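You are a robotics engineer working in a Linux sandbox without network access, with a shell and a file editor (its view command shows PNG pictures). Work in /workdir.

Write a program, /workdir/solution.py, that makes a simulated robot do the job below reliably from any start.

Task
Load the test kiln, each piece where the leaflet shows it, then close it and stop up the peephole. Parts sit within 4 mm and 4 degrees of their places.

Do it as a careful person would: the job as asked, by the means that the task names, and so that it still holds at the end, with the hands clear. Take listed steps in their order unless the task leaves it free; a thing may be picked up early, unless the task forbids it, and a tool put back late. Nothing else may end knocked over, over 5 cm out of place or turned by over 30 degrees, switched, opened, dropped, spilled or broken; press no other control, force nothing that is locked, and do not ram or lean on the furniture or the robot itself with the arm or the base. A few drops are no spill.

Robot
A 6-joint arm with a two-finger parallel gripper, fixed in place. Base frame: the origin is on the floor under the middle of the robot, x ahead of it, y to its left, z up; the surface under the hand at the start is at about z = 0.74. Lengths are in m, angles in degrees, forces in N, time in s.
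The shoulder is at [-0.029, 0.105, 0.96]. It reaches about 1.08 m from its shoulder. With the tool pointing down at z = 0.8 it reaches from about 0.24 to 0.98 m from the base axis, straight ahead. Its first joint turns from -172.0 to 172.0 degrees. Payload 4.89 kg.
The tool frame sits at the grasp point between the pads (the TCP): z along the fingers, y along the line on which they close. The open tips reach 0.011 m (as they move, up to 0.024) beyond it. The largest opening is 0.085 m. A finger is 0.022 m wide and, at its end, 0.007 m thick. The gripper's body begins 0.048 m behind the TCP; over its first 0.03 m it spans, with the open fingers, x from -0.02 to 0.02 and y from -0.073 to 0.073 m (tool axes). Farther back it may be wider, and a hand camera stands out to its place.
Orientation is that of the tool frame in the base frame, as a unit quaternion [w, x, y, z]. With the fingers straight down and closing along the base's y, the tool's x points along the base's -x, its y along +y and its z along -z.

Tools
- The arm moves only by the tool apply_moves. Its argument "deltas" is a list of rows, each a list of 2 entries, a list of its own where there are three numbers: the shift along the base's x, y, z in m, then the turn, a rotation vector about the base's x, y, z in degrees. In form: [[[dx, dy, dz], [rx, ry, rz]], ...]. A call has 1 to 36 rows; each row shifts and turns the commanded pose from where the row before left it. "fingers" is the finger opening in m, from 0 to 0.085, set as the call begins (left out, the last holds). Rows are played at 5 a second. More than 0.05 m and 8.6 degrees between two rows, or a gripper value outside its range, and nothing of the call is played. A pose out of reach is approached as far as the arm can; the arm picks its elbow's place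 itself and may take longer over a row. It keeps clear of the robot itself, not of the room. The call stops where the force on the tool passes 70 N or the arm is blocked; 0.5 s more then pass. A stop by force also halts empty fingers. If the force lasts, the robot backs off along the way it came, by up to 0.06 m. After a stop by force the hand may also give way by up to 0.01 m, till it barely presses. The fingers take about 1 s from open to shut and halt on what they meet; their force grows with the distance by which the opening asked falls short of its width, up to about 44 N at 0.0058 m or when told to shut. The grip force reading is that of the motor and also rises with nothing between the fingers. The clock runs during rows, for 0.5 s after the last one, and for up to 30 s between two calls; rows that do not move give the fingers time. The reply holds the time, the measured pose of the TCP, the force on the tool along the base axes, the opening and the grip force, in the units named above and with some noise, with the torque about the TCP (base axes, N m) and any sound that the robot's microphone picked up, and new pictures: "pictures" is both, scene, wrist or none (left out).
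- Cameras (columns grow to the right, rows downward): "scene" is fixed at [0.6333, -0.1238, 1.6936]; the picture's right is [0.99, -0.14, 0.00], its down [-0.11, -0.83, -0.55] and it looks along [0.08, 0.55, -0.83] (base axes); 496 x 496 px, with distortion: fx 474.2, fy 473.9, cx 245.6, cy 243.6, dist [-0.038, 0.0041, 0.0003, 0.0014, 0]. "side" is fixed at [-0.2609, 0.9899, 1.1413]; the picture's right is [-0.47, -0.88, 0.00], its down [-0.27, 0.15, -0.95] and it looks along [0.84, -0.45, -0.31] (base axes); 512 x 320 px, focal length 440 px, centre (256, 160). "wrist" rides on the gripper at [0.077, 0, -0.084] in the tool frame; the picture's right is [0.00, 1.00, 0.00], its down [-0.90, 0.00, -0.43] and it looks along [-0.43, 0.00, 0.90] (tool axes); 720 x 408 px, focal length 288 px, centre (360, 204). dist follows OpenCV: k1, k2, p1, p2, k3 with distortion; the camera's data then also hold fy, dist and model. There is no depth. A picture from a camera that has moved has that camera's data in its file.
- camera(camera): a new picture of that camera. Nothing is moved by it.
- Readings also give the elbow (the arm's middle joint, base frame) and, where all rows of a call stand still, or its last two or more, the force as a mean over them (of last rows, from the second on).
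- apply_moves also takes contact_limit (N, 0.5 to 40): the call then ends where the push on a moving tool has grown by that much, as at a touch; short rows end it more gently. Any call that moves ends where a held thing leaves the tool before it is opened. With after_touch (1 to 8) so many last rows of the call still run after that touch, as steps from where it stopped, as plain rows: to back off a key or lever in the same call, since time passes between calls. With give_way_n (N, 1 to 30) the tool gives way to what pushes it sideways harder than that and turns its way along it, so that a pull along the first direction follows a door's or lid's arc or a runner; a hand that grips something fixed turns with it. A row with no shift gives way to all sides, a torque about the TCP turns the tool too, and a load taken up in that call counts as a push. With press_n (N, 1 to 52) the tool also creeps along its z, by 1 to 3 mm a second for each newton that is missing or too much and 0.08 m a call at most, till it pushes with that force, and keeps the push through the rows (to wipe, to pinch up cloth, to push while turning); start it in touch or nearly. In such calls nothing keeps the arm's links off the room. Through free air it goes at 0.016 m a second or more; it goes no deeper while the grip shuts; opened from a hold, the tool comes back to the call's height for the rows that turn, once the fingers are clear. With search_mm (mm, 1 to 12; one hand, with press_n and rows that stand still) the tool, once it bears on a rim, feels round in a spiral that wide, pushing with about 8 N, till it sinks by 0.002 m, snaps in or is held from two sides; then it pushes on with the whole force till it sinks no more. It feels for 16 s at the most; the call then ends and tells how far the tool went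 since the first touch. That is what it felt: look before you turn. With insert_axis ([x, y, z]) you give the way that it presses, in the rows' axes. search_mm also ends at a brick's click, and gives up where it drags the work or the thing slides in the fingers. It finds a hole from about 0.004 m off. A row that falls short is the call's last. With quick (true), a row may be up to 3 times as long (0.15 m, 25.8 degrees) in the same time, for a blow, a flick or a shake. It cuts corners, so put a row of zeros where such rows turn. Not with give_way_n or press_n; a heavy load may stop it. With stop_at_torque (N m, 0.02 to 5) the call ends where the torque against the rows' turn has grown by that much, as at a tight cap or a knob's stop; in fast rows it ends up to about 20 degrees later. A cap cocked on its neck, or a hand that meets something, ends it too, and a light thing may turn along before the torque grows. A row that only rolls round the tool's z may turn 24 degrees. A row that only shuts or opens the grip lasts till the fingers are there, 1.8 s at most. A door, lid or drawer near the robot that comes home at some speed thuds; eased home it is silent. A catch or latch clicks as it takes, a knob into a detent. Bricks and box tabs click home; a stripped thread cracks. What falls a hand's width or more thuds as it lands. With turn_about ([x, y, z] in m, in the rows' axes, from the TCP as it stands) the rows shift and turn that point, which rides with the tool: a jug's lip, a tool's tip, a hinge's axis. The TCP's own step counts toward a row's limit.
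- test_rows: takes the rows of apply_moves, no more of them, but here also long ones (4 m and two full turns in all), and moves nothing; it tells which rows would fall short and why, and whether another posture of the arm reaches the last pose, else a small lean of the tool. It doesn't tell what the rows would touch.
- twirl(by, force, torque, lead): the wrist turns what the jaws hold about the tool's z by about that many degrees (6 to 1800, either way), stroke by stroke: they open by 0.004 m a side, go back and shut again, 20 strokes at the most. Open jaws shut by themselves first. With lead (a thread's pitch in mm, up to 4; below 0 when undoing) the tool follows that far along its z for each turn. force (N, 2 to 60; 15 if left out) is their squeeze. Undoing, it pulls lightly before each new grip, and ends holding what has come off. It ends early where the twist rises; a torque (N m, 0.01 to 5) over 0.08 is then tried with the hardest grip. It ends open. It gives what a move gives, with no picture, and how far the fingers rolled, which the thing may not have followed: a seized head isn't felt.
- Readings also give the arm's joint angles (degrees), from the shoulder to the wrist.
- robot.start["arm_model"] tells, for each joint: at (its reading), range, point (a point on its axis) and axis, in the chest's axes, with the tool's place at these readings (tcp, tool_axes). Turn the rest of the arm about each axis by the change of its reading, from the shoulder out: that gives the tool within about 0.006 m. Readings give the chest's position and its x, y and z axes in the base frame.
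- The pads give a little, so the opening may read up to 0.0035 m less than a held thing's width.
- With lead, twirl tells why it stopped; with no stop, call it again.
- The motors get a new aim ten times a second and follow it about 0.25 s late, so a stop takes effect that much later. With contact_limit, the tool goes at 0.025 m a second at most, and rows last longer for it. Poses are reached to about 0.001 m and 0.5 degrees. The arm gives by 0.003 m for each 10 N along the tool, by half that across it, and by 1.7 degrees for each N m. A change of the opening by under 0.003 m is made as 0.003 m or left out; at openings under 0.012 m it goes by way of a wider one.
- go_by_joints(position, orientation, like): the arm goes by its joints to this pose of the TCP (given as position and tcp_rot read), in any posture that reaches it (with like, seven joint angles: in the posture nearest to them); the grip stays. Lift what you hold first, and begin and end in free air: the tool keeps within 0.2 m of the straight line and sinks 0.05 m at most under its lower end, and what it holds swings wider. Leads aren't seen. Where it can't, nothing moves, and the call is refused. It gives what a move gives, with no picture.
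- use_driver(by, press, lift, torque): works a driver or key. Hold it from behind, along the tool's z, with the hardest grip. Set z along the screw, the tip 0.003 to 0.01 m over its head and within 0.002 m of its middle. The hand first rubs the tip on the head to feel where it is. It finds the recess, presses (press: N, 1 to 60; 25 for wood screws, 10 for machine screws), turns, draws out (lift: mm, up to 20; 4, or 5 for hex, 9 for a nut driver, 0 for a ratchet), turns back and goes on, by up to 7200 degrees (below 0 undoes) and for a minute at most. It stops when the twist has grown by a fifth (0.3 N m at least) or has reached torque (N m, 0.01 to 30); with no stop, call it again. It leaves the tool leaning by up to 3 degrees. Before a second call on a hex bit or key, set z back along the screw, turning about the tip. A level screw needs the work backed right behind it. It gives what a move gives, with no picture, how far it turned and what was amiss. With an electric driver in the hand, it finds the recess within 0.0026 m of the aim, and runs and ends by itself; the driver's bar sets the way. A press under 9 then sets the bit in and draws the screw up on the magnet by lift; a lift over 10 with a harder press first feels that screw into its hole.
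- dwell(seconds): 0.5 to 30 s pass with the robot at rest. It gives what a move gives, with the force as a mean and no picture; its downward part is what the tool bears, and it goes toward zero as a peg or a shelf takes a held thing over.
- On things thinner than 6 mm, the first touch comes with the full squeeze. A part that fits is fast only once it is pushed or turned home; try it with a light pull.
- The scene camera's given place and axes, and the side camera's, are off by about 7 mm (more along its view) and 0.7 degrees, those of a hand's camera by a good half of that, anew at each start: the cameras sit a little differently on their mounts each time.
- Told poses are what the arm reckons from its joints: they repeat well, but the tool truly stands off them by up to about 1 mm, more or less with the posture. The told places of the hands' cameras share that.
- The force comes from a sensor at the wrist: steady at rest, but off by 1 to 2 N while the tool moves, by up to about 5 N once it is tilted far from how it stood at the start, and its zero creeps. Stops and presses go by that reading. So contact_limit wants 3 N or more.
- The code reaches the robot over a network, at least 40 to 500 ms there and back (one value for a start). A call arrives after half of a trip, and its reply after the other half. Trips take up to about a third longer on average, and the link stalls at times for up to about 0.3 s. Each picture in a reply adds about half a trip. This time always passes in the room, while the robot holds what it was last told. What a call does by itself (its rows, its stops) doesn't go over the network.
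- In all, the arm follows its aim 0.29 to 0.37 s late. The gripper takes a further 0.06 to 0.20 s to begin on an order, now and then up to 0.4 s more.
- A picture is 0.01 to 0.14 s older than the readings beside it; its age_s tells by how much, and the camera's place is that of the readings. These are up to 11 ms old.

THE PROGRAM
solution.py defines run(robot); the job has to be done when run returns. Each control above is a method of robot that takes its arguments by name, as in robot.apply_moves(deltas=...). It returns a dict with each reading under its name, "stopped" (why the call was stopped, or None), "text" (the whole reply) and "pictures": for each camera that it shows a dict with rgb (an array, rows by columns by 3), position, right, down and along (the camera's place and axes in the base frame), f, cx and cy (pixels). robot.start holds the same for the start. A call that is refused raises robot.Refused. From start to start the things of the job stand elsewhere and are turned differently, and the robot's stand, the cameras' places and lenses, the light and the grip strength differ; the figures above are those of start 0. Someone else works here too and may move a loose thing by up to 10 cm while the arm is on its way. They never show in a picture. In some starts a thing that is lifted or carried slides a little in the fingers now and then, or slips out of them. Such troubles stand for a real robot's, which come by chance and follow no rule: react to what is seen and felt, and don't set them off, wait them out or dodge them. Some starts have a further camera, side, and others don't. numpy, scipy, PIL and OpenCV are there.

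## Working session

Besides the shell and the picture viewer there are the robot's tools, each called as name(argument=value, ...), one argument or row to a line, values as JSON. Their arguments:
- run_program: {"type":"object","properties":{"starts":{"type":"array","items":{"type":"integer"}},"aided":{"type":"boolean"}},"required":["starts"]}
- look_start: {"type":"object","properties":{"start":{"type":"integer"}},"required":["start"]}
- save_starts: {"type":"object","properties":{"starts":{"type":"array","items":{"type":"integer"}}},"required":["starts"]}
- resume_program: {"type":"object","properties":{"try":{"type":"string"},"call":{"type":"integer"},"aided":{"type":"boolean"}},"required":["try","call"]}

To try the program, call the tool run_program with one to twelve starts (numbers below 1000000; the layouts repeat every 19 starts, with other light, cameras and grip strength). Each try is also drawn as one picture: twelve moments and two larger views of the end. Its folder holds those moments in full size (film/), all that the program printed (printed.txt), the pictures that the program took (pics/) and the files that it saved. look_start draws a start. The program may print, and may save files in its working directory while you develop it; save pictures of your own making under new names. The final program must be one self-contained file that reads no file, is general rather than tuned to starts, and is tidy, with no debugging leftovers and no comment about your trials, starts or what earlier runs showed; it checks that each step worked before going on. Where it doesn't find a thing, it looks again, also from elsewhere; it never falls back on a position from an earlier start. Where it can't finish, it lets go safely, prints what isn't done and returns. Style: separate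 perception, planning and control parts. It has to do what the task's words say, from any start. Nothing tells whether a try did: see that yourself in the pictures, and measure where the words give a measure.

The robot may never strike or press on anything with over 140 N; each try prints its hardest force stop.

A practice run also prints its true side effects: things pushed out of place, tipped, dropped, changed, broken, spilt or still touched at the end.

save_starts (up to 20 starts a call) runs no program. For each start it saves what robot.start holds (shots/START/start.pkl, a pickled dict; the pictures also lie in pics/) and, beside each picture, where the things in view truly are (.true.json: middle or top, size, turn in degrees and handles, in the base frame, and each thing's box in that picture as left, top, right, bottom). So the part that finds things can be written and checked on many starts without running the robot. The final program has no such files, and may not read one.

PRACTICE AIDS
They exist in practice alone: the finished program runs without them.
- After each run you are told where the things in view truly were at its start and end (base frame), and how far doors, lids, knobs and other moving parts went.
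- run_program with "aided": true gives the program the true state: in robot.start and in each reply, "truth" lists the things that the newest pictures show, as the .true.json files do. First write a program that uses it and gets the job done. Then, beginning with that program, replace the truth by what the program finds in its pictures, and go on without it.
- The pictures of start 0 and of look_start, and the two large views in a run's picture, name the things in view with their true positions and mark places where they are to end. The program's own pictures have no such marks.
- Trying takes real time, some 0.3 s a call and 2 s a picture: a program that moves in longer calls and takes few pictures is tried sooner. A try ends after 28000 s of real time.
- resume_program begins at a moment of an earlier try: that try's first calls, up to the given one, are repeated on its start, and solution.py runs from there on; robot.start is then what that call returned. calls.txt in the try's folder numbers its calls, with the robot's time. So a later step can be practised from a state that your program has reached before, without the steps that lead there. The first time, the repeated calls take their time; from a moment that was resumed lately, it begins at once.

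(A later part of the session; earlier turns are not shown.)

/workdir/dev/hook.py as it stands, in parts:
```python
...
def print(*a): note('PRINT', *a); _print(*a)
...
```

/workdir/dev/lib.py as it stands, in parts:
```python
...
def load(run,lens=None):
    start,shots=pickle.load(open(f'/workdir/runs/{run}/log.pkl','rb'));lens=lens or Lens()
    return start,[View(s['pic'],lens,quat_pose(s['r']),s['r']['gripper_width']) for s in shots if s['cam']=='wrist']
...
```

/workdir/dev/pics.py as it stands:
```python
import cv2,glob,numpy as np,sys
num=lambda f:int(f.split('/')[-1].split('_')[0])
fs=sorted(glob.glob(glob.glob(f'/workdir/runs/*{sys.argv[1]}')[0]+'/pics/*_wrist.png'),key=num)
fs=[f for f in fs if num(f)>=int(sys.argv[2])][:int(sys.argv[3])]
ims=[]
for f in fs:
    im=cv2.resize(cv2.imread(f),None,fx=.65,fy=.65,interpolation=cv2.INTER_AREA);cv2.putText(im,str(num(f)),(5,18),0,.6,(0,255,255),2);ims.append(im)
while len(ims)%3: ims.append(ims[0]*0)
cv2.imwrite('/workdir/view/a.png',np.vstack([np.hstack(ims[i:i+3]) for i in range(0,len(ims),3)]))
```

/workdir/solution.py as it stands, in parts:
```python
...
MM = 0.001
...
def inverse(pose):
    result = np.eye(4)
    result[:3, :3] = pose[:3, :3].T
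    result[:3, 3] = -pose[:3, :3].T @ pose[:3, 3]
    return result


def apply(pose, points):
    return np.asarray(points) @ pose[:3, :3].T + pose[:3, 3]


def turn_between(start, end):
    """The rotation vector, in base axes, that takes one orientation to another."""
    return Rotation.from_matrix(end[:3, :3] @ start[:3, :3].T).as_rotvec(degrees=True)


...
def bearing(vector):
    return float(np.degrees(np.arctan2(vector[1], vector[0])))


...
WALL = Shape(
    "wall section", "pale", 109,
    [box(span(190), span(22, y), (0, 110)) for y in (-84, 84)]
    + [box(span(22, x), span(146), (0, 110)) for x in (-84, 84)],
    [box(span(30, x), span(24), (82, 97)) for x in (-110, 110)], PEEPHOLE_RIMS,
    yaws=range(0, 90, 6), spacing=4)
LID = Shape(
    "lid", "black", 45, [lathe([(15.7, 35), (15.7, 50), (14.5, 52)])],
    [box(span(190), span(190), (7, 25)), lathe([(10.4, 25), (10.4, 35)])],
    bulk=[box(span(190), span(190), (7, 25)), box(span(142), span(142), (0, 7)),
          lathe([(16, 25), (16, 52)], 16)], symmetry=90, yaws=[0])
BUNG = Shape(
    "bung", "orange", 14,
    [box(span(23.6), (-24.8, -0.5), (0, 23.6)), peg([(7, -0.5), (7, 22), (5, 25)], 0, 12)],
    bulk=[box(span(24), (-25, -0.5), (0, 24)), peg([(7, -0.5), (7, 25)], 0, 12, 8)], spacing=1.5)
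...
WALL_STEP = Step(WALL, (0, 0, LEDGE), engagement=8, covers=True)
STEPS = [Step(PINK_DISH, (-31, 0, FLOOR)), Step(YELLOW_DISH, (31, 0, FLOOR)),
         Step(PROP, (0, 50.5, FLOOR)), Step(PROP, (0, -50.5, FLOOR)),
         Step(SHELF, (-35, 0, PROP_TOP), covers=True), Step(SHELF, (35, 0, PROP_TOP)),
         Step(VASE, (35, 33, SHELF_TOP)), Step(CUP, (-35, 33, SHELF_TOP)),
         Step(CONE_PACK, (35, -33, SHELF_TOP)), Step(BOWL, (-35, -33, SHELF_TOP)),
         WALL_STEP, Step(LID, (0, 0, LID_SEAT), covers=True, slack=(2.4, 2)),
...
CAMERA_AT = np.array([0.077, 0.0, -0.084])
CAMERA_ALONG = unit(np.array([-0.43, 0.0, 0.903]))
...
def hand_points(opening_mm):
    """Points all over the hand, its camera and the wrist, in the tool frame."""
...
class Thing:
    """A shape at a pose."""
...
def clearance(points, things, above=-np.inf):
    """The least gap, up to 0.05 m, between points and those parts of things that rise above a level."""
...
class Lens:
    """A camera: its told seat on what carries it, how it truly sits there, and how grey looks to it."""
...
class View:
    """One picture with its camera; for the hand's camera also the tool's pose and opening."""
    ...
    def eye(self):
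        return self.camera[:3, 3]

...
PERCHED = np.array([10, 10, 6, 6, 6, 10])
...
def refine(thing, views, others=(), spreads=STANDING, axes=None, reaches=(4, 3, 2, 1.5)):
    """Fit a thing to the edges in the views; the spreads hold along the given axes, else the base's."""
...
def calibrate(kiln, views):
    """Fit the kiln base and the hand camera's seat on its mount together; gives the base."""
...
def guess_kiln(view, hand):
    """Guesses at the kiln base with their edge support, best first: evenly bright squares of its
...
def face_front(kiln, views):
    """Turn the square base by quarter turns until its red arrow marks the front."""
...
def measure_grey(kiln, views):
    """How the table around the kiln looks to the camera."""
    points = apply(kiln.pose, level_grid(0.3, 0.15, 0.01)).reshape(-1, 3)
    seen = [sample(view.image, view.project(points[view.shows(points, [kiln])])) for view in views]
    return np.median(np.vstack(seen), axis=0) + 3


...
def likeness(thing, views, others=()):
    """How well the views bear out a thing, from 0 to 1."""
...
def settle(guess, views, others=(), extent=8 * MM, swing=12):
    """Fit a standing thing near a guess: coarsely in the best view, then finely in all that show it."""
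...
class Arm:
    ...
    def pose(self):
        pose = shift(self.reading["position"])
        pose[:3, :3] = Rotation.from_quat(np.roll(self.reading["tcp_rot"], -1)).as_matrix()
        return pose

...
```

```bash
cd /workdir && cat > dev/t78.py <<'EOF'
import sys,os
exec(open('/workdir/dev/lib.py').read())
run=sys.argv[1]; d=glob.glob(f'/workdir/runs/*{run}')[0]
num=lambda f:int(f.split('/')[-1].split('_')[0])
fs=sorted(glob.glob(d+'/pics/*_wrist.png'),key=num)
def pic(f):
    p=json.load(open(f[:-4]+'.json'));p['rgb']=cv2.imread(f)[...,::-1];return p
seat=np.eye(4);seat[:3,3]=CAMERA_AT;seat[:3,:3]=np.c_[Y,np.cross(CAMERA_ALONG,Y),CAMERA_ALONG]
lens=Lens(pic(fs[0]));lens.seat=seat
def view(f,op=.085):
    p=pic(f);return View(p,lens,Lens(p).seat@inverse(seat),op)
V=[view(f) for f in fs[1:6]]
kiln=max(guess_kiln(V[0],V[0].tool[:3,3]),key=lambda e:e[0])[1]
kiln=face_front(kiln,V);kiln=face_front(calibrate(kiln,V),V);lens.grey=measure_grey(kiln,V)
print('kiln',kiln.pose[:3,3].round(4),bearing(kiln.pose[:,0]))
F={num(f):f for f in fs}
wall=Thing(WALL,kiln.pose@WALL_STEP.place);lid=Thing(LID,kiln.pose@STEPS[-2].place);bung=Thing(BUNG,kiln.pose@STEPS[-1].place)
def rel(t,ref):
    r=inverse(ref.pose)@t.pose;return (r[:3,3]/MM).round(1),turn_between(np.eye(4),r).round(1)
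for grp in eval(sys.argv[2]):
    vs=[view(F[n]) for n in grp]
    l=refine(settle(lid,vs,[wall]),vs,[wall],PERCHED)
    l2=settle(lid,vs,[wall])
    print(grp,'lid',*rel(l2,lid),round(likeness(l2,vs,[wall]),2),'perched',*rel(l,lid),round(likeness(l,vs,[wall]),2))
    b=refine(bung,vs,[wall,lid],PERCHED);print('      bung',*rel(b,bung),round(likeness(b,vs,[wall,lid]),2))
for n in eval(sys.argv[3]):
    v=view(F[n]);t=inverse(kiln.pose)@v.tool
    print(n,(t[:3,3]/MM).round(0),'z',t[:3,2].round(2),'x',t[:3,0].round(2),'clear lid',round(clearance(apply(v.tool,hand_points(38)),[lid])/MM,1),'wall',round(clearance(apply(v.tool,hand_points(38)),[wall])/MM,1))
EOF
python dev/t78.py 049_start313 "[(298,),(305,),(344,346,348),(353,355),(357,360,362),(364,366,368),(370,372),(374,),(390,),(392,394)]" "[316,326,344,346,348,350]"; sed -n 1640,1700p solution.py
```

```text
kiln [0.6081 0.5946 0.7383] -44.80146818336825
(298,) lid [-3.3 -7.4 -0.1] [-0.   0.   0.1] 0.0 perched [-3.  -7.6  0.4] [-0.9  0.8  0. ] 0.0
      bung [-0.   0.4 -0.2] [ 0.   0.3 -0.3] 0.0
(305,) lid [ 1.4  0.4 -0.7] [-0.   0.  -0.4] 0.88 perched [ 1.4  0.4 -0.7] [-0.  -0.  -0.5] 0.88
      bung [ 0.8 -2.7 -0.2] [-2.4  1.6 -2.3] 0.0
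(344, 346, 348) lid [-0.2  1.5 -0.1] [-0.  -0.  -0.4] 0.7 perched [-0.3  1.1 -0. ] [-0.2 -0.2 -0.3] 0.74
      bung [-2.5  0.6  0.6] [4.5 0.6 0. ] 0.81
(353, 355) lid [ 0.1  1.7 -0.6] [-0.   0.  -0.2] 0.82 perched [ 0.1  1.7 -0.7] [-0.2 -0.  -0.2] 0.83
      bung [-2.1 -0.3 -0.5] [1.2 0.5 0.1] 0.92
(357, 360, 362) lid [-0.2  1.4 -0.1] [-0.  -0.  -0.3] 0.75 perched [-0.3  1.1 -0. ] [-0.1 -0.2 -0.3] 0.77
      bung [-2.5  0.6  0.8] [ 4.7  0.8 -0.4] 0.81
(364, 366, 368) lid [-0.1  1.4 -0.7] [-0.  -0.  -0.2] 0.78 perched [-0.1  1.5 -0.8] [-0.2 -0.3 -0.3] 0.79
      bung [-2.2  1.   1.5] [ 3.6  0.6 -0.8] 0.87
(370, 372) lid [ 0.3  1.8 -0.3] [-0.  -0.  -0.2] 0.74 perched [ 0.2  1.7 -0.3] [-0.1 -0.1 -0.2] 0.75
      bung [-1.9 -0.1 -0.1] [1.3 0.3 0.2] 0.91
(374,) lid [ 0.1  1.9 -0.8] [-0.   0.  -0.1] 0.83 perched [ 0.1  1.9 -1. ] [-0.   0.1 -0.1] 0.84
      bung [-2.2  0.1 -0.3] [ 0.3  1.9 -0.8] 0.9
(390,) lid [ 0.2  0.5 -0.7] [ 0.  -0.   0.2] 0.85 perched [ 0.2  0.5 -0.8] [ 0.  -0.   0.2] 0.85
      bung [-2.3  0.   0.4] [ 0.1  1.6 -0.2] 0.84
(392, 394) lid [ 0.3  0.1 -0.5] [-0.  -0.   0.1] 0.82 perched [ 0.3  0.1 -0.6] [-0.2 -0.1  0.1] 0.83
      bung [-2.1  0.1 -0.1] [2.1 0.7 0.3] 0.89
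316 [  36. -160.  125.] z [ 0.    0.17 -0.99] x [0.   0.99 0.17] clear lid 44.4 wall 46.1
326 [  37. -160.  129.] z [-0.04  0.17 -0.99] x [-0.    0.99  0.17] clear lid 43.4 wall 48.6
344 [ 58. -92. 215.] z [ 0.18  0.03 -0.98] x [-0.97 -0.16 -0.18] clear lid 27.5 wall 45.5
346 [ 18. -82. 215.] z [-0.14  0.1  -0.98] x [ 0.81 -0.57 -0.17] clear lid 28.0 wall 46.0
348 [  37. -107.  217.] z [ 0.    0.47 -0.88] x [-0.   -0.88 -0.47] clear lid 28.7 wall 46.7
350 [  34. -161.  125.] z [-0.02  0.25 -0.97] x [-0.   -0.97 -0.25] clear lid 49.9 wall 50.0
        self.call([self.STILL] * 2, press_n=6, search_mm=5, insert_axis=unit(way).tolist())
        self.aim = self.pose

    def ease(self, planned, pivot):
        """Turn the hand about a point to its planned orientation, and shift it till little pushes on it."""
        self.play([turn(turn_between(self.pose, planned), pivot) @ self.aim] * 3)
        for _ in range(3):
            push = self.force - self.idle
            if length(push) > 0.8:
                self.play([shift(self.GIVE * push) @ self.aim] * 3)

    def set_fingers(self, opening):
        self.call([self.STILL] * 4, fingers=float(opening))

    def look(self):
        self.call([self.STILL], pictures="wrist")
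        return View(self.reading["pictures"]["wrist"], self.lens, self.pose, self.opening)


class Loader:
    """Does the leaflet's steps one after the other, checks each, and mends what goes wrong."""

    MOST_ATTEMPTS = 8   # for one step
    MOST_MOVES = 10     # for one step, with those that clear its way
    SQUEEZE = 8 * MM

    # Outlooks over the table, in the kiln's frame: x, y, heading, distance, lean.
    ROUND = [(-0.3, 0.17, 10, 0.46, 22), (-0.4, -0.16, 0, 0.42, 3), (0, -0.17, 0, 0.42, 3),
             (0.4, -0.16, 0, 0.42, 3), (0.33, 0.15, -10, 0.46, 22), (0, 0.2, 0, 0.47, 24)]
    SECOND_ROUND = [(-0.2, 0.1, -40, 0.42, 5), (-0.5, 0.1, 30, 0.42, 15), (-0.35, -0.15, 70, 0.42, 0),
                    (0, -0.15, 70, 0.42, 0), (0, -0.15, -70, 0.42, 0), (0.35, -0.15, -70, 0.42, 0),
                    (0.5, 0.1, -30, 0.42, 15), (0.2, 0.1, 40, 0.42, 5)]

    def __init__(self, robot):
        self.arm = Arm(robot)
        self.kinematics = Kinematics(robot.start)
        self.scene = self.planner = self.hold = None
        self.doubts = Counter()

    def work(self):
        self.survey()
        attempts, step = Counter(), STEPS[0]
        while attempts[step] < self.MOST_ATTEMPTS:
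            try:
                self.regain()
                step = self.scene.next_step()
                if step is None or step.covers or attempts[step]:
                    self.check_kiln(step)
                if step is None:
                    return
                self.load(step)
            except Trouble as trouble:
                print(f"{step.shape.name if step else 'last check'}: {trouble}")
            attempts[step] += 1
        raise Trouble("too many attempts")

    def withdraw(self):
        """Put down anything still held, if need be right below the hand, and take the hand clear."""
        if self.is_holding():
            with contextlib.suppress(Trouble):
                self.set_aside()
```

```bash
cd /workdir && grep -l "last check" runs/*/printed.txt; grep -h "last check" runs/*/printed.txt | sort | uniq -c; grep -H "^bung" runs/0[34]*/printed.txt; cat src/f_plan.py
```

```text
runs/042_start293/printed.txt
runs/049_start313/printed.txt
      2 last check: something in the kiln is out of place
runs/035_start237/printed.txt:bung: the piece does not go home
runs/040_start273/printed.txt:bung: the fingers did not shut on the piece
runs/040_start275/printed.txt:bung: the fingers did not shut on the piece
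runs/040_start284/printed.txt:bung: the fingers did not shut on the piece
runs/049_start320/printed.txt:bung: the fingers did not shut on the piece
# Where the pads bear (mm in the thing's frame), the camera's heading, the width gripped, how far the
# tips may pass that point, the level that they keep above, how little the site is liked, and how
# far the hand may lean there.
Site = namedtuple("Site", "point heading width depth floor cost lean", defaults=[2.5, 0, 50])
Grip = namedtuple("Grip", "tool width cost")
Move = namedtuple("Move", "grip pick target cost piece", defaults=[None])

SITES = {
    PINK_DISH: [Site((0, 0, 18), 0, 44, 12)],
    YELLOW_DISH: [Site((0, 0, 18), 0, 44, 12)],
    CUP: [Site((0, 0, 26), 0, 40, 13)],
    VASE: [Site((0, 0, 18), 0, 42, 9)],
    BOWL: [Site((0, 0, 24), 0, 46, 13)],
    PROP: [Site((aside, 0, 26), 0, 18, 10, cost=abs(aside) / 12) for aside in (0, -20, 20, -40, 40, -52, 52)],
    SHELF: [Site((0, aside, 6), 90, 52, 5, 1.8, abs(aside) / 8) for aside in (0, -20, 20, -40, 40)],
    CONE_PACK: [Site((0, 0, 8), 0, 18, 6), Site((0, 0, 8), 90, 42, 6, cost=1)],
    WALL: [Site((aside, y, 95), heading, 22, depth, cost=cost + abs(aside) / 6 + (aside / 45) ** 4, lean=lean)
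           for y in (-84, 84) for heading in (0, 180) for aside in (0, -20, 20, -40, 40, -55, 55)
           for depth, cost, lean in ((28, 0, 20), (23, 0.7, 30), (18, 1.4, 50))]
    + [Site((x, way * aside, z), heading, 22, depth, cost=cost, lean=lean)
       for x in (-84, 84) for heading in (90, -90) for way in (-1, 1)
       for aside, z, depth, cost, lean in ((30, 95, 28, 5, 20), (30, 95, 18, 6.4, 50), (45, 95, 28, 8, 20),
                                           (45, 95, 18, 9.4, 50), (36, 100, 12, 10.5, 50))],
    LID: [Site((0, 0, 43), heading, 31.5, 12, 28) for heading in range(0, 90, 15)],
    BUNG: [Site((0, -17, 12), heading, 24, 9) for heading in (90, -90)]
    + [Site((0, 0, 12), heading, 50, 9, cost=2) for heading in (0, 180)]}


def lying_grips(shape):
    """Grips on a pot on its side: slanted, to right it, or from above, to take it out of a tight spot."""
    site = SITES[shape][0]
    point = MM * np.array(site.point)
    across = [hand_pose(point, 0, lean) @ shift(9 * MM * Z) for lean in (60, -60, 90, -90)]
    by_ends = [shift(shape.middle) @ ON_SIDE @ hand_pose(-15 * MM * Z, heading) for heading in (0, 180)]
    return [(site.width, tips) for tips in across] + [(shape.height / MM, tips) for tips in by_ends]


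# Slanted grips that serve before and after a quarter turn about the closing line: the width, and
# the pose of the fingertips. A prop on its side is righted by way of standing on its end.
RIGHTING = {
    PROP: [(38, shift(MM * np.array([x, 1.5, 19])) @ inverse(ON_SIDE) @ hand_pose((0, 0, 0), heading, lean))
           for x, heading in ((-35, 0), (35, 180), (-48, 0), (48, 180)) for lean in (45, 35, 55)],
    CONE_PACK: [(42, hand_pose(MM * np.array(tips), heading, lean))
                for tips, heading, lean in (((0, 1.5, 10.5), -90, 55), ((0, 1.5, 10.5), 90, -35),
                                            ((0, -4, 8), -90, 90), ((0, -4, 8), 90, -90))],
    CUP: lying_grips(CUP), VASE: lying_grips(VASE)}
PICK_ROOM, PLACE_ROOM = 12 * MM, 7 * MM
HOVER = 0.07
CLUTTER = 0.12  # the height up to which things that are no part of the job may stand on the table


@functools.cache
def grips(shape):
    """The ways to hold a shape, the best first.

    The hand leans only about its closing line. If it leans far, the pads take a low piece by their corners.
    """
    found, body = [], [Thing(shape, np.eye(4))]
    for site, lean in itertools.product(SITES[shape], range(-50, 51, 10)):
        if abs(lean) > site.lean:
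            continue
        room, width = site.point[2] - site.floor, site.width * MM
        sine, cosine = abs(np.sin(np.radians(lean))), np.cos(np.radians(lean))
        off_middle = 0 if room - 11 * sine > 1.5 * cosine else 7
        depth = min(site.depth, (room - (11 - off_middle) * sine) / cosine) * MM
        tool = (hand_pose(MM * np.array(site.point), site.heading, lean)
                @ shift((-np.sign(lean) * off_middle * MM, 0, depth - finger_reach(width))))
        if depth > 1.5 * MM and clearance(hand_at(tool, width + PICK_ROOM), body) > 2 * MM:
            blind = clearance(apply(tool, [CAMERA_AT]), body) < 0.035
            cost = site.cost + (lean / 20) ** 2 + 0.2 * (lean < 0) + 3 * blind + off_middle
            found.append(Grip(tool, width, cost))
    for width, tips in RIGHTING.get(shape, ()):
        found.append(Grip(tips @ shift(-finger_reach(width * MM) * Z), width * MM, 20))
    return sorted(found, key=lambda grip: grip.cost)


def hand_at(tool, opening, held=None):
    """Points of the hand, and of what it holds, at a tool pose."""
    points = hand_points(round(opening / MM))
    if held:
        points = np.vstack([points, held.shell])
    return apply(tool, points)


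class Planner:
    """Chooses what to move next, and the grips, resting places and ways through the air for it.

    `shunned` lists tool poses at which something has gone wrong; others are preferred to them.
    `reserved` are points that a piece which is set aside has to leave free.
    """

    RELAY_COST = 4

    def __init__(self, kinematics, scene, shunned=(), reserved=np.empty((0, 3))):
        self.kinematics, self.scene, self.shunned, self.reserved = kinematics, scene, list(shunned), reserved

    def without(self, piece):
        return Planner(self.kinematics, self.scene.without(piece), self.shunned, self.reserved)

    def reserving(self, piece, move):
        """A planner that leaves free the room that a move needs."""
        room = [hand_at(tool, move.grip.width + PICK_ROOM, Thing(piece.shape, inverse(move.grip.tool)))
                for tool in (move.pick, move.target @ move.grip.tool)]
        return Planner(self.kinematics, self.scene, self.shunned, np.vstack([self.reserved, *room]))

    def next_move(self, piece, target=None, waiting=()):
        """The move that brings a piece toward its target (None: aside), or else one that clears its way."""
        planner = self.without(piece)
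        ends = [piece] if target is None else [piece, Thing(piece.shape, target)]
        blockers = [(other, self) for end in ends for other in planner.in_the_way(end)]
        if not blockers:
            for _ in range(6):
                move = planner.move(piece, target)
                if not move:
                    break
                if planner.has_route(piece, move):
                    return move._replace(piece=piece)
                planner.shunned += [move.pick, move.target @ move.grip.tool]
            hopes = {other: planner.without(other).move(piece, target) for other in planner.scene.pieces
                     if min(length(other.middle - end.middle) for end in ends) < other.shape.radius + 0.2}
            blockers = [(other, self.reserving(piece, hopes[other]))
                        for other in sorted(filter(hopes.get, hopes), key=lambda other: hopes[other].cost)]
        moves = (clearer.next_move(other, None, [*waiting, piece])
                 for other, clearer in blockers if other not in waiting)
        return next(filter(None, moves), None)

    def has_route(self, piece, move):
        start = shift(self.way_out(piece)) @ move.pick
        end = shift(self.way_out(Thing(piece.shape, move.target))) @ move.target @ move.grip.tool
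        return bool(self.route(start, end, move.grip.width, Thing(piece.shape, inverse(move.grip.tool))))

    def way_out(self, thing):
        """The straight shift that takes a thing from where it is into free air."""
        if thing.shape is BUNG and (offset(thing, self.scene.target(STEPS[-1])) < (0.025, 20)).all():
            return -0.045 * unit(thing.pose[:3, 1] * (1, 1, 0))
        tops = [other.top for other in self.scene.pieces
                if clearance(thing.shell * (1, 1, 0) + (other.bottom + 0.008) * Z, [other]) < 0.03]
        return max([HOVER, *(top + 0.02 + DROOP.get(thing.shape, 0) - thing.bottom for top in tops)]) * Z

    def in_the_way(self, thing):
        """The pieces that a thing would run into on its way out."""
        way = self.way_out(thing)
        swept = np.vstack([thing.shell + share * way for share in np.linspace(0.1, 1, 16)])
        return [other for other in self.scene.pieces
                if can_clash(thing, other) and clearance(swept, [other]) < -2.5 * MM]

    def body(self, tool, opening, held=None):
        """Points of the forearm, the hand and what it holds, also as that may droop, at a tool pose."""
        parts = [self.kinematics.forearm(tool), hand_at(tool, opening, held)]
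        if held and held.shape in DROOP:
            parts.append(apply(tool, held.shell) - DROOP[held.shape] * Z)
        return np.vstack(parts)

    def overhang(self, points):
        """How far points pass an end of the table, beyond which there may be a wall."""
        x = apply(inverse(self.scene.kiln.pose), points)[:, 0]
        return max(self.scene.ends[0] - x.min(), x.max() - self.scene.ends[1])

    def stance(self, thing, grip, room, out):
        """The best of the tool poses that hold a thing by a grip, as (cost, pose); None if there is none."""
        options = []
        for yaw in range(0, 360, thing.shape.symmetry or 15):
            tool = thing.pose @ turn(yaw * Z) @ grip.tool
            from_above = abs(tool[2, 1]) < 0.5 and tool[2, 2] < -0.45 and tool[2, :3] @ CAMERA_ALONG < -0.12
            if from_above and self.kinematics.reaches(out @ tool) and self.kinematics.reaches(tool):
                body = self.body(tool, grip.width + room)
                swept = np.vstack([body + share * out[:3, 3] for share in (0, 0.25, 0.5, 0.75)])
                gap = clearance(swept, self.scene.things, thing.bottom + 2 * MM)
                if gap > 1.5 * MM and body[:, 2].min() > self.scene.level - 2 * MM:
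                    roll = self.kinematics.joints(tool)[5]
                    failures = sum(is_near(tool, other, 0.01, 25) for other in self.shunned)
                    overhang = max(0, self.overhang(body) + 0.01) / 0.008
                    slant = 20 * (abs(tool[2, 1]) + 1 + tool[2, 2]) if thing.rolls else 0
                    cost = 12 * MM / gap + (roll / 130) ** 2 + 2 * failures + overhang ** 3 + slant
                    options.append((cost, tool))
        return min(options, key=lambda option: option[0], default=None)

    def stances(self, thing, room):
        """The grips by which a thing can be held where it is, as (cost, grip, tool pose), the best first."""
        out = shift(self.way_out(thing))
        found = [(grip, self.stance(thing, grip, room, out)) for grip in grips(thing.shape)]
        return sorted(((grip.cost + stance[0], grip, stance[1]) for grip, stance in found if stance),
                      key=lambda entry: entry[0])

    def picks(self, thing):
        """The stances for taking a thing up, the best first.

        A fallen prop may be taken from either side; one that is out of reach is tipped by the fingers.
        """
        if thing.shape is not PROP:
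            return self.stances(thing, PICK_ROOM)
        for tip in (0, 10, -10, 20, -20):
            poses = [thing.pose @ turn(flip * X, PROP.middle) @ turn(tip * X, 0.027 * Z) for flip in (0, 180)]
            found = [stance for pose in poses for stance in self.stances(Thing(PROP, pose), PICK_ROOM)]
            if found:
                break
        return sorted(found, key=lambda entry: entry[0])

    def onward(self, stances, thing, room, limit=np.inf):
        """Of stances taken elsewhere, the best whose grip also serves for the thing where it is."""
        best, out = None, shift(self.way_out(thing))
        for cost, grip, tool in stances:
            if cost >= limit:
                break
            stance = self.stance(thing, grip, room, out)
            if stance and cost + stance[0] < limit:
                limit = cost + stance[0]
                best = Move(grip, tool, stance[1] @ inverse(grip.tool), limit)
        return best

    def move(self, thing, target):
        """How to bring a thing to its target or, where that is better, first to a rest on the table."""
        picks = self.picks(thing)
        if target is None:
            return self.aside(thing, picks)
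        best = self.onward(picks, Thing(thing.shape, target), PLACE_ROOM)
        if not picks or (best and best.cost < picks[0][0] + self.RELAY_COST):
            return best
        places = self.stances(Thing(thing.shape, target), PLACE_ROOM)
        for cost, rest in self.rests(thing) if places else ():
            limit = (best.cost if best else np.inf) - cost - self.RELAY_COST
            first = self.onward(picks, rest, PICK_ROOM, limit - places[0][0])
            second = first and self.onward(places, rest, PICK_ROOM, limit - first.cost)
            if second:
                best = first._replace(cost=first.cost + second.cost + cost + self.RELAY_COST)
        return best

    def aside(self, thing, stances):
        """The best move to a rest on the table from one of these stances, or None."""
        best = None
        for cost, rest in self.rests(thing) if stances else ():
            move = self.onward(stances, rest, PICK_ROOM, (best.cost if best else np.inf) - cost)
            best = move._replace(cost=move.cost + cost) if move else best
        return best

    def rests(self, thing):
        """Free places on the table for a thing, as (cost, thing), the near and roomy ones first.

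        A fallen piece may have to lie there too; one that could roll is kept well away from the edge.
        """
        shape, (low, high), found = thing.shape, self.scene.worktop, []
        upright = [(np.eye(4), yaw) for yaw in range(0, shape.symmetry or 1, 30)]
        fallen = [(ON_END if shape is PROP else ON_SIDE, yaw) for yaw in range(0, 360, 30)]
        ways = upright + fallen if thing.rolls else fallen if abs(thing.pose[2, 1]) > 0.7 else upright
        for local in level_grid(0.55, 0.15, 0.05).reshape(-1, 3):
            point, inside = apply(self.scene.kiln.pose, local), min(*(local[:2] - low), *(high - local[:2]))
            distance = length((point - thing.middle)[:2])
            for posture, yaw in ways if distance < 0.5 and inside > 0.7 * shape.radius else ():
                pose = standing_at(*point, bearing(thing.pose[:, 0]) + yaw) @ posture
                rest = Thing(shape, pose).resting(point[2])
                gap = clearance(rest.shell, self.scene.things)
                if gap > 0.015 and clearance(self.reserved, [rest]) > 0.02:
                    cost = 6 * distance + abs(wrap(yaw)) / 180 + 80 * (0.05 - gap)
                    found.append((cost + rest.rolls * (3 + 150 * max(0, 0.1 - inside)), rest))
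        return sorted(found, key=lambda entry: entry[0])

    def haul(self, wall):
        """How to draw in a wall section: the tool pose that hooks it from inside, and the pull; or None.

        The pull rises a little, so that the fingers slide up the rim and don't tip the section.
        """
        outward = bearing(wall.middle - self.kinematics.hub)
        yaws = sorted(range(0, 360, 45), key=lambda yaw: abs(wrap(bearing(wall.pose[:, 0]) + yaw - outward)))
        for pull, lean, yaw in itertools.product((0.1, 0.05), (30, 40, 50, 60), yaws[:2]):
            inward = (wall.pose @ turn(yaw * Z))[:3, 0]
            rim = apply(wall.pose, WALL.height * Z) - (90 if yaw % 90 else 70) * MM * inward
            tool = hand_pose(rim, outward, lean) @ shift(-15 * MM * X)
            if self.kinematics.reaches(tool):
                body = self.body(tool, 0)
                swept = np.vstack([points - share * pull * inward
                                   for points in (body, wall.shell) for share in (0.3, 0.6, 1)])
                if min(clearance(swept, self.scene.things), clearance(body, [wall])) > 2.5 * MM:
                    return tool, -pull * inward - 7 * MM * tool[:3, 2]
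        return None

    def route(self, start, end, opening, held=None):
        """Tool poses from start to end that are in reach and clear, no higher than need be; or None.

        A held piece stays low and is drawn in toward the table's edge only where nothing else will do.
        """
        if any(self.kinematics.joints(tool, -5 * MM) is None for tool in (start, end)):
            return None
        things = [*self.scene.things, *self.scene.lost]
        ends = [(tool, self.body(tool, opening, held)) for tool in (start, end)]
        leeway = max(0.025, *(self.overhang(points) + 0.01 for _, points in ends))
        free_air = self.scene.level + CLUTTER
        levels = [tool[2, 3] + max(0, free_air - points[:, 2].min()) for tool, points in ends]
        cruise = min(levels) if held else max(levels)

        def gap(tool):
            points = self.body(tool, opening, held)
            return min(clearance(points, things), points[:, 2].min() - self.scene.level,
                       leeway - self.overhang(points))

        enough = min(0.025, gap(start) - MM, gap(end) - MM)
        best, best_gap = None, min(4 * MM, enough)
        ways = itertools.product((0, 0.02, 0.04, 0.08, 0.13, 0.2), (0, 0.03, 0.08, 0.16))
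        for rise, tuck in sorted(ways, key=lambda way: way[0] + way[1] * (4 if held else 1)):
            poses = self.kinematics.flight(start, end, cruise + rise, tuck)
            least = min(map(gap, poses)) if poses else -1
            if least >= enough:
                return poses
            if least > best_gap:
                best, best_gap = poses, least
        return best

    def outlook(self, target, heading, distance, lean=0):
        """A pose in reach and in free air from which the camera shows the target, or None."""
        things = [*self.scene.things, *self.scene.lost]
        for more_lean, more_turn in itertools.product((0, 8, -8, 16, 24, 32), (0, -25, 25)):
            pose = viewpoint(target, heading + more_turn, lean + more_lean, distance)
            if self.kinematics.reaches(pose):
                body = self.body(pose, WIDEST_OPENING)
                if clearance(body, things) > 0.03 and self.overhang(body) < 0:
                    return pose
        return None
```

```bash
cd /workdir && cat runs/042_start293/printed.txt; ls runs/042_start293/pics | grep wrist.png | sed 's/_wrist.png//' | tail -32 | tr '\n' ' '; echo; cat dev/mkexp.py dev/build.sh dev/hook.py; cat dev/sabotage2.py | head -80; cat dev/base.py | head -60
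```

```text
last check: something in the kiln is out of place
The kiln is loaded and closed, and the peephole is stopped.
262 265 270 273 281 283 288 291 302 304 307 309 314 318 325 327 332 336 352 354 356 358 361 363 366 368 370 372 374 376 379 381 
# python dev/mkexp.py RUN CALL exp.py : solution.py = sources + state of that run at that call + the experiment
exec(open('/workdir/dev/lib.py').read())
R=Run(sys.argv[1]);call=int(sys.argv[2]);T=[[t.shape.name,t.pose] for t in R.scene];held=None
for n in R.notes:
    if n[0]<=call and n[3] and (n[2].startswith('sight') or n[2].startswith('found') and n[1]>11):
        nm,p=n[3];same=[t for t in T if t[0]==nm];last=held if held and held[0]==nm else min(same,key=lambda t:length((t[1]-p)[:3,3]));last[1]=p;cur=last;held=None
    if n[0]<=call and n[2].startswith('hold'): held=cur
src=''.join(open(f).read() for f in sorted(glob.glob('/workdir/src/*.py')))
src+=f'''
STATE=dict(things={[(a,p.tolist()) for a,p in T]},seat={R.lens.seat.tolist()},mount={R.mount.tolist()},grey={R.grey.tolist()},model={R.start['arm_model']},chest={R.start['chest position']})
def restore(robot):
    names={{s.name:s for s in [KILN,LEAFLET,PLAN_CARD]+[st.shape for st in STEPS]}}
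    L=Loader.__new__(Loader);L.arm=Arm.__new__(Arm);a=L.arm;a.robot=robot;a.reading=robot.start;a.aim=a.pose;a.lens=Lens.__new__(Lens)
    a.lens.seat,a.lens.mount,a.lens.grey=map(np.array,(STATE['seat'],STATE['mount'],STATE['grey']))
    L.kinematics=Kinematics({{'arm_model':STATE['model'],'chest position':STATE['chest']}});T=[Thing(names[n],np.array(p)) for n,p in STATE['things']]
    L.scene=s=Scene(T[0]);s.cards=[t for t in T if t.shape in(LEAFLET,PLAN_CARD)];s.pieces=[t for t in T[1:] if t not in s.cards]
    c=np.vstack([apply(s.kiln.pose,rectangle((-500,500),(-270,150),0))])*(1,1,0);s.worktop=np.array([-.48,-.2]),np.array([.5,.2]);L.planner=Planner(L.kinematics,s);L.hold=None;L.doubts=Counter();s.ends=(-.596,.596)
    return L
def note(*a,**k): pass
'''+open(sys.argv[3]).read()
open('/workdir/solution.py','w').write(src)
#!/bin/sh
cd /workdir && cat src/*.py dev/hook.py > solution.py && python -c "import solution" && rm -rf __pycache__

# ---- dev hook
import pickle, traceback, time
_notes = []
def note(*a, thing=None, scene=None):
    _notes.append((_L.n, len(_L.shots) - 1, ' '.join(map(str, a)), thing and (thing.shape.name, thing.pose), scene and [(t.shape.name, t.pose) for t in scene.things]))
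class _Log:
    def __init__(s, robot): s._r = robot; s.start = robot.start; s.Refused = robot.Refused; s.shots = []; s.last = robot.start; s.n = 0; s.calls = []
    def __getattr__(s, name):
        f = getattr(s._r, name)
        def call(**kw):
            r = f(**kw); s.n += 1
            if 'position' in r: s.last = r
            s.calls.append((s.n, name, kw, {k: v for k, v in r.items() if k != 'pictures'}))
            if r.get('stopped') and 'contact_limit' not in kw or 'sound' in r: note('!!', r.get('stopped'), r.get('sound'))
            for cam, p in (r.get('pictures') or {}).items():
                s.shots.append(dict(cam=cam, pic=p, n=s.n, r={k: s.last[k] for k in ('position', 'tcp_rot', 'gripper_width', 't')}, truth=r.get('truth')))
            return r
        return call
_run = run
_print = print
def print(*a): note('PRINT', *a); _print(*a)
_Arm_init = Arm.__init__
def _init(self, robot): _Arm_init(self, robot); _L.lens = self.lens
Arm.__init__ = _init
def run(robot):
    global _L
    _L = _Log(robot); t0 = time.process_time()
    try: _run(_L)
    except Exception: note(traceback.format_exc()); _print(traceback.format_exc()[-400:])
    finally:
        note('cpu', round(time.process_time() - t0), 'sim', _L.last['t'], 'pictures', len(_L.shots))
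        for s in _L.shots: s['pic'] = {**s['pic'], 'rgb': None}
        pickle.dump(dict(start={k: v for k, v in robot.start.items() if k != 'pictures'}, shots=_L.shots, notes=_notes, calls=_L.calls, mount=_L.lens.mount, seat=_L.lens.seat, grey=_L.lens.grey), open('log.pkl', 'wb'))
        open('notes.txt', 'w').write('\n'.join(f'{n} p{i} {t}' for n, i, t, _, _ in _notes) + '\n')

# ---- dev only: lay each pot on its side once and forget it, to practise the recovery
_load = Loader.load
_laid = set()
def _laying_load(self, step):
    if step.shape in (CUP, VASE) and step not in _laid:
        _laid.add(step)
        piece = self.scene.piece_for(step); planner = self.planner.without(piece)
        rng = np.random.default_rng(int(abs(piece.middle[0]) * 1e6))
        picks = planner.picks(piece); picks = [p for p in picks if abs(p[1].tool[2, 2]) < 0.7]
        rests = [r for c, r in planner.rests(piece.moved(turn(90 * piece.pose[:3, 0], piece.middle))) if r.rolls][:150]
        rests = [r.moved(turn(rng.uniform(-15, 15) * Z, r.middle)) for r in rests]; rng.shuffle(rests)
        for rest in rests:
            move = planner.onward(picks, rest, PICK_ROOM)
            if move and planner.has_route(piece, move):
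                note('LAY', piece.shape.name, rest.middle.round(4), round(bearing(rest.pose[:, 2])))
                try:
                    if not self.pick(move._replace(piece=piece)):
                        _laid.discard(step); return _laying_load(self, step)
                    self.put(move.target)
                except Trouble as t:
                    note('lay trouble', t)
                for p in list(self.scene.pieces):
                    if p.shape is step.shape: self.scene.replace(p, None)
                self.regain()
                break
    _load(self, step)
    if step.shape is CUP:
        self.MOST_ATTEMPTS = 0
Loader.load = _laying_load

_rests = Planner.rests
import numpy as np, cv2, pickle, json
from scipy.spatial.transform import Rotation as Rot

CAM_P = np.array([0.077, 0, -0.084])
def quat_R(q): return Rot.from_quat([q[1], q[2], q[3], q[0]]).as_matrix()
def rz(a): return Rot.from_euler('z', a, degrees=True).as_matrix()
def ry(a): return Rot.from_euler('y', a, degrees=True).as_matrix()
def rx(a): return Rot.from_euler('x', a, degrees=True).as_matrix()
DOWN = np.diag([-1., 1, -1])
def tool_R(heading, lean=0):
    """fingers down, camera looking toward heading; lean>0 tips the fingers toward heading"""
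    return rz(heading) @ ry(-lean) @ DOWN

class Arm:
    def __init__(s, robot):
        s.r = robot; s.last = robot.start
        s.p = np.array(s.last['position']); s.R = quat_R(s.last['tcp_rot'])
        s.shots = []
    def go(s, p, R=None, step=0.04, **kw):
        R = s.R if R is None else R
        p = np.array(p, float)
        d = p - s.p; rv = Rot.from_matrix(R @ s.R.T).as_rotvec(degrees=True)
        n = max(1, int(np.ceil(max(np.linalg.norm(d) / step, np.linalg.norm(rv) / 8))))
        rows = [[list(d / n), list(rv / n)]] * n
        while rows:
            s.last = s.r.apply_moves(deltas=rows[:36], **kw); rows = rows[36:]
        s.p, s.R = p, R
        err = np.array(s.last['position']) - p
        if s.last['stopped'] or np.linalg.norm(err) > .003:
            print('  go', np.round(p, 3), 'err', np.round(err, 4), s.last['stopped'])
            s.p = np.array(s.last['position']); s.R = quat_R(s.last['tcp_rot'])
        return s.last
    def shot(s, cam='wrist'):
        r = s.r.camera(camera=cam)
        s.shots.append(r); return r
    def look(s, target, heading, lean, dist):
        R = tool_R(heading, lean)
        along = R @ np.array([-0.43, 0, 0.903])
        p = np.array(target) - along * dist - R @ CAM_P
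        s.go(p, R); return s.shot()

def ik(p, R, A=np.array([0.06, 0, 0.96]), L1=0.425, L2=0.392, D4=0.134, D5=0.1, D6=0.242):
    z = R[:, 2]; c = np.asarray(p) - D6 * z - A
    rho = np.hypot(c[0], c[1])
    if rho < D4 + .05: return None
    q1 = np.arctan2(c[1], c[0]) - np.arcsin(D4 / rho)
    e = np.array([np.cos(q1), np.sin(q1), 0]); n = np.array([-e[1], e[0], 0])
    w = np.cross(z, n); w /= np.linalg.norm(w)
    w1 = c - D5 * w; r, h = w1 @ e, w1[2]; d = np.hypot(r, h)
    if d > L1 + L2: return None
    q4 = np.arccos((d * d - L1 * L1 - L2 * L2) / (2 * L1 * L2))
    q2 = np.arctan2(r, h) - np.arctan2(L2 * np.sin(q4), L1 + L2 * np.cos(q4))
    pitch = np.arctan2(-w[2], w @ e)
    q6 = np.arccos(z @ n)
    q7 = np.arctan2(np.cross(-w, R[:, 0]) @ z, -w @ R[:, 0])
    return np.degrees([q1, q2, 0, q4, q2 + q4 - pitch, q6, q7]), L1 + L2 - d
```

```bash
cd /workdir && cat src/g_control.py; sed -n 1,200p src/h_job.py | grep -n "note(" 
```

```text
# ======================================================================================
# Control
# ======================================================================================

class Trouble(Exception):
    """A step went wrong in a way that another attempt may mend."""


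def row_between(start, end):
    return [(end[:3, 3] - start[:3, 3]).tolist(), turn_between(start, end).tolist()]


def paced(poses, step):
    """Poses along this way, `step` apart at most, with a soft start and a soft stop."""
    costs = [max(length(b[:3, 3] - a[:3, 3]) / step, length(turn_between(a, b)) / 7.5, 1e-6)
             for a, b in itertools.pairwise(poses)]
    marks = np.r_[0, np.cumsum(costs)]
    for count in itertools.count(1):
        speeds = np.minimum(np.minimum(np.arange(1, count + 1), np.arange(count, 0, -1)) / 3, 1)
        if speeds.sum() >= marks[-1]:
            break
    places = np.interp(np.cumsum(speeds) / speeds.sum() * marks[-1], marks, np.arange(len(poses)))
    legs = np.minimum(places.astype(int), len(poses) - 2)
    return [blend(poses[leg], poses[leg + 1], place - leg) for leg, place in zip(legs, places)]


class Arm:
    """Moves, grips and pictures.

    `aim` is the pose that the motors have been told, `idle` the force reading before the last touch.
    """

    STILL = [[0, 0, 0], [0, 0, 0]]
    MOST_ROWS = 36
    GIVE = 0.25 * MM  # for each newton

    def __init__(self, robot):
        self.robot = robot
        self.reading = robot.start
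        self.aim, self.idle = self.pose, self.force
        self.lens = Lens(robot.start["pictures"]["wrist"], self.pose)

    @property
    def pose(self):
        pose = shift(self.reading["position"])
        pose[:3, :3] = Rotation.from_quat(np.roll(self.reading["tcp_rot"], -1)).as_matrix()
        return pose

    @property
    def opening(self):
        return self.reading["gripper_width"]

    @property
    def force(self):
        return np.array(self.reading["wrist_force"])

    def call(self, rows, **options):
        """Play rows; tells whether they were stopped."""
        try:
            self.reading = self.robot.apply_moves(deltas=rows, **options)
        except self.robot.Refused as refusal:
            raise Trouble(f"a move was refused: {refusal}") from refusal
        if self.reading["stopped"]:
            self.aim = self.pose
        return bool(self.reading["stopped"])

    def play(self, poses, **options):
        """Go through poses, a row each, until the last or a stop; tells whether there was a stop."""
        rows = [row_between(a, b) for a, b in itertools.pairwise([self.aim, *poses])]
        for first in range(0, len(rows), self.MOST_ROWS):
            if self.call(rows[first:first + self.MOST_ROWS], **options):
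                return True
        # The aim is drawn toward the reading, which takes out sag and drift but not every jitter.
        self.aim = blend(poses[-1], self.pose, 0.3 if is_near(self.pose, poses[-1], 1.2 * MM, 0.8) else 1)
        return False

    def follow(self, poses, step=0.02, **options):
        """Go through the poses in free air and end precisely at the last."""
        goal = poses[-1]
        for _ in range(3):
            if self.play(paced([self.aim, *poses], step), **options):
                raise Trouble(f"a move was {self.reading['stopped'].split(';')[0]}")
            if is_near(self.pose, goal, 1.2 * MM, 0.8) or not is_near(self.pose, goal, 0.03, 10):
                break
            poses = [goal]
        if not is_near(self.pose, goal, 4 * MM, 2):
            raise Trouble("the arm did not get to its pose")

    def feel(self, goal, limit, beyond=0.0, engagement=0.0):
        """Go straight to a pose, and `beyond` it, until a touch; gives how far short the tool ends.

        The last millimetres go slowly; over an `engagement` the tool also gives way to the sides,
        so that a chamfer can guide it.
        """
        way, self.idle = unit(goal[:3, 3] - self.aim[:3, 3]), self.force
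        options, step = ({"give_way_n": 1}, 0.5 * MM) if engagement else ({}, MM)

        def short():
            return float((goal[:3, 3] - self.pose[:3, 3]) @ way)

        def advance(distance, pace, **more):
            count = int(np.ceil(distance / pace))
            poses = [shift(way * distance * (row + 1) / count) @ self.aim for row in range(count)]
            stopped = bool(poses) and self.play(poses, contact_limit=limit, **more)
            return stopped or (self.idle - self.force) @ way > 0.7 * limit

        touched = advance(short() - engagement - 4 * MM, 5 * MM)
        for _ in range(4):
            if not touched and short() + beyond > MM:
                touched = advance(min(short() + beyond, self.MOST_ROWS * step), step, **options)
        if "left the tool" in (self.reading["stopped"] or ""):
            raise Trouble("the piece has slipped out")
        return short()

    def feel_round(self, way):
        """Press along a direction and feel round for a hole."""
        self.call([self.STILL] * 2, press_n=6, search_mm=5, insert_axis=unit(way).tolist())
        self.aim = self.pose

    def ease(self, planned, pivot):
        """Turn the hand about a point to its planned orientation, and shift it till little pushes on it."""
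        self.play([turn(turn_between(self.pose, planned), pivot) @ self.aim] * 3)
        for _ in range(3):
            push = self.force - self.idle
            if length(push) > 0.8:
                self.play([shift(self.GIVE * push) @ self.aim] * 3)

    def set_fingers(self, opening):
        self.call([self.STILL] * 4, fingers=float(opening))

    def look(self):
        self.call([self.STILL], pictures="wrist")
        return View(self.reading["pictures"]["wrist"], self.lens, self.pose, self.opening)
100:            note('kiln', [round(support, 2) for support, _ in found])
108:            note('calibrated', [round(edge_support(kiln, view)[0], 2) for view in views])
120:        note('survey', self.scene.kiln.pose[:3, 3].round(4), round(bearing(self.scene.kiln.pose[:, 0]), 2), len(views), len(self.scene.pieces), len(self.scene.cards), scene=self.scene)
197:                note('placed', step.shape.name, (offset(self.scene.placed(step), self.scene.target(step)) / (MM, 1)).round(1))
```

```bash
cd /workdir && python dev/pics.py 042_start293 325 15 && cp view/a.png view/a293.png; python dev/t78.py 042_start293 "[(327,),(352,354,356),(358,361),(363,366,368),(370,372),(374,376),(379,381)]" "[]" 2>&1 | tail -20; grep -h "placed lid" runs/0[234]*/notes.txt | awk '{print $5,$6,$7}' | tr -d '[]' | awk '{print $1}' | sort -n | uniq -c | tr '\n' ';'; echo;  grep -h "placed bung" runs/0[234]*/notes.txt | awk '{print $5,$6,$7}' | tr -d '[]' | awk '{print $1}' | sort -n | uniq -c | tr '\n' ';'; echo; grep -h "placed wall" runs/0[234]*/notes.txt | awk '{print $6,$7}' | tr -d '[]' | awk '{print $1}' | sort -n | uniq -c | tr '\n' ';'
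```

```text
kiln [0.6428 0.559  0.7391] -44.965089914435445
(327,) lid [0. 0. 0.] [0. 0. 0.] 0.0 perched [0. 0. 0.] [0. 0. 0.] 0.0
      bung [0. 0. 0.] [0. 0. 0.] 0.0
(352, 354, 356) lid [1.4 0.1 0.2] [ 0.  -0.   0.5] 0.68 perched [1.4 0.2 0.2] [ 0.1 -0.1  0.4] 0.68
      bung [-0.2  0.7  1.6] [ 6.  -0.5  0.3] 0.83
(358, 361) lid [ 1.8  1.  -0.8] [-0.   0.   0.5] 0.87 perched [ 1.8  1.1 -1.1] [0.  0.  0.5] 0.88
      bung [ 0.2 -0.3  0.3] [ 1.4 -1.9  0.5] 0.7
(363, 366, 368) lid [1.4 0.6 0.1] [-0.  -0.   0.5] 0.73 perched [1.4 0.6 0.1] [-0.1 -0.1  0.5] 0.74
      bung [ 0.4 -0.7  0. ] [ 1.2 -1.7  0.8] 0.79
(370, 372) lid [ 1.8  1.2 -0. ] [-0.   0.   0.3] 0.7 perched [ 1.8  1.2 -0. ] [-0.4  0.1  0.3] 0.72
      bung [0.3 1.  0.7] [ 5.4 -1.2 -0.2] 0.83
(374, 376) lid [ 1.2  0.5 -0.4] [ 0.  -0.   0.6] 0.85 perched [ 1.2  0.5 -0.5] [ 0.2 -0.2  0.5] 0.87
      bung [-0.2  4.4 -1.2] [ 4.8 -0.3 -0.2] 0.93
(379, 381) lid [ 1.4  0.8 -0.5] [-0.  -0.   0.6] 0.83 perched [ 1.4  0.8 -0.6] [-0.  -0.   0.6] 0.84
      bung [ 0.5 -0.8 -1.1] [ 1.1 -1.8  0.2] 0.9
      2 ;      2 0.5;      7 0.6;      4 0.7;     11 0.8;      5 0.9;     11 1.;      8 1.1;     10 1.2;      7 1.3;      5 1.4;      7 1.5;      2 1.6;      3 1.7;      2 1.8;      1 1.9;      1 2.;
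      2 ;      1 0.3;      3 0.4;      4 0.5;      4 0.6;      6 0.7;      5 0.8;      2 0.9;      5 1.;     11 1.1;      1 1.2;      3 1.3;      3 1.4;      3 1.5;      2 1.6;      8 1.7;      4 1.8;      5 1.9;      2 2.;      4 2.1;      2 2.2;      3 2.3;      2 2.4;      1 2.6;
      1 ;      1 0.1;      1 0.2;      2 0.3;      2 0.4;      6 0.5;      4 0.6;      6 0.7;      6 0.8;      8 0.9;     11 1.;     10 1.1;      8 1.2;      5 1.3;      7 1.4;      2 1.5;      4 1.6;      1 1.7;      2 1.8;
```

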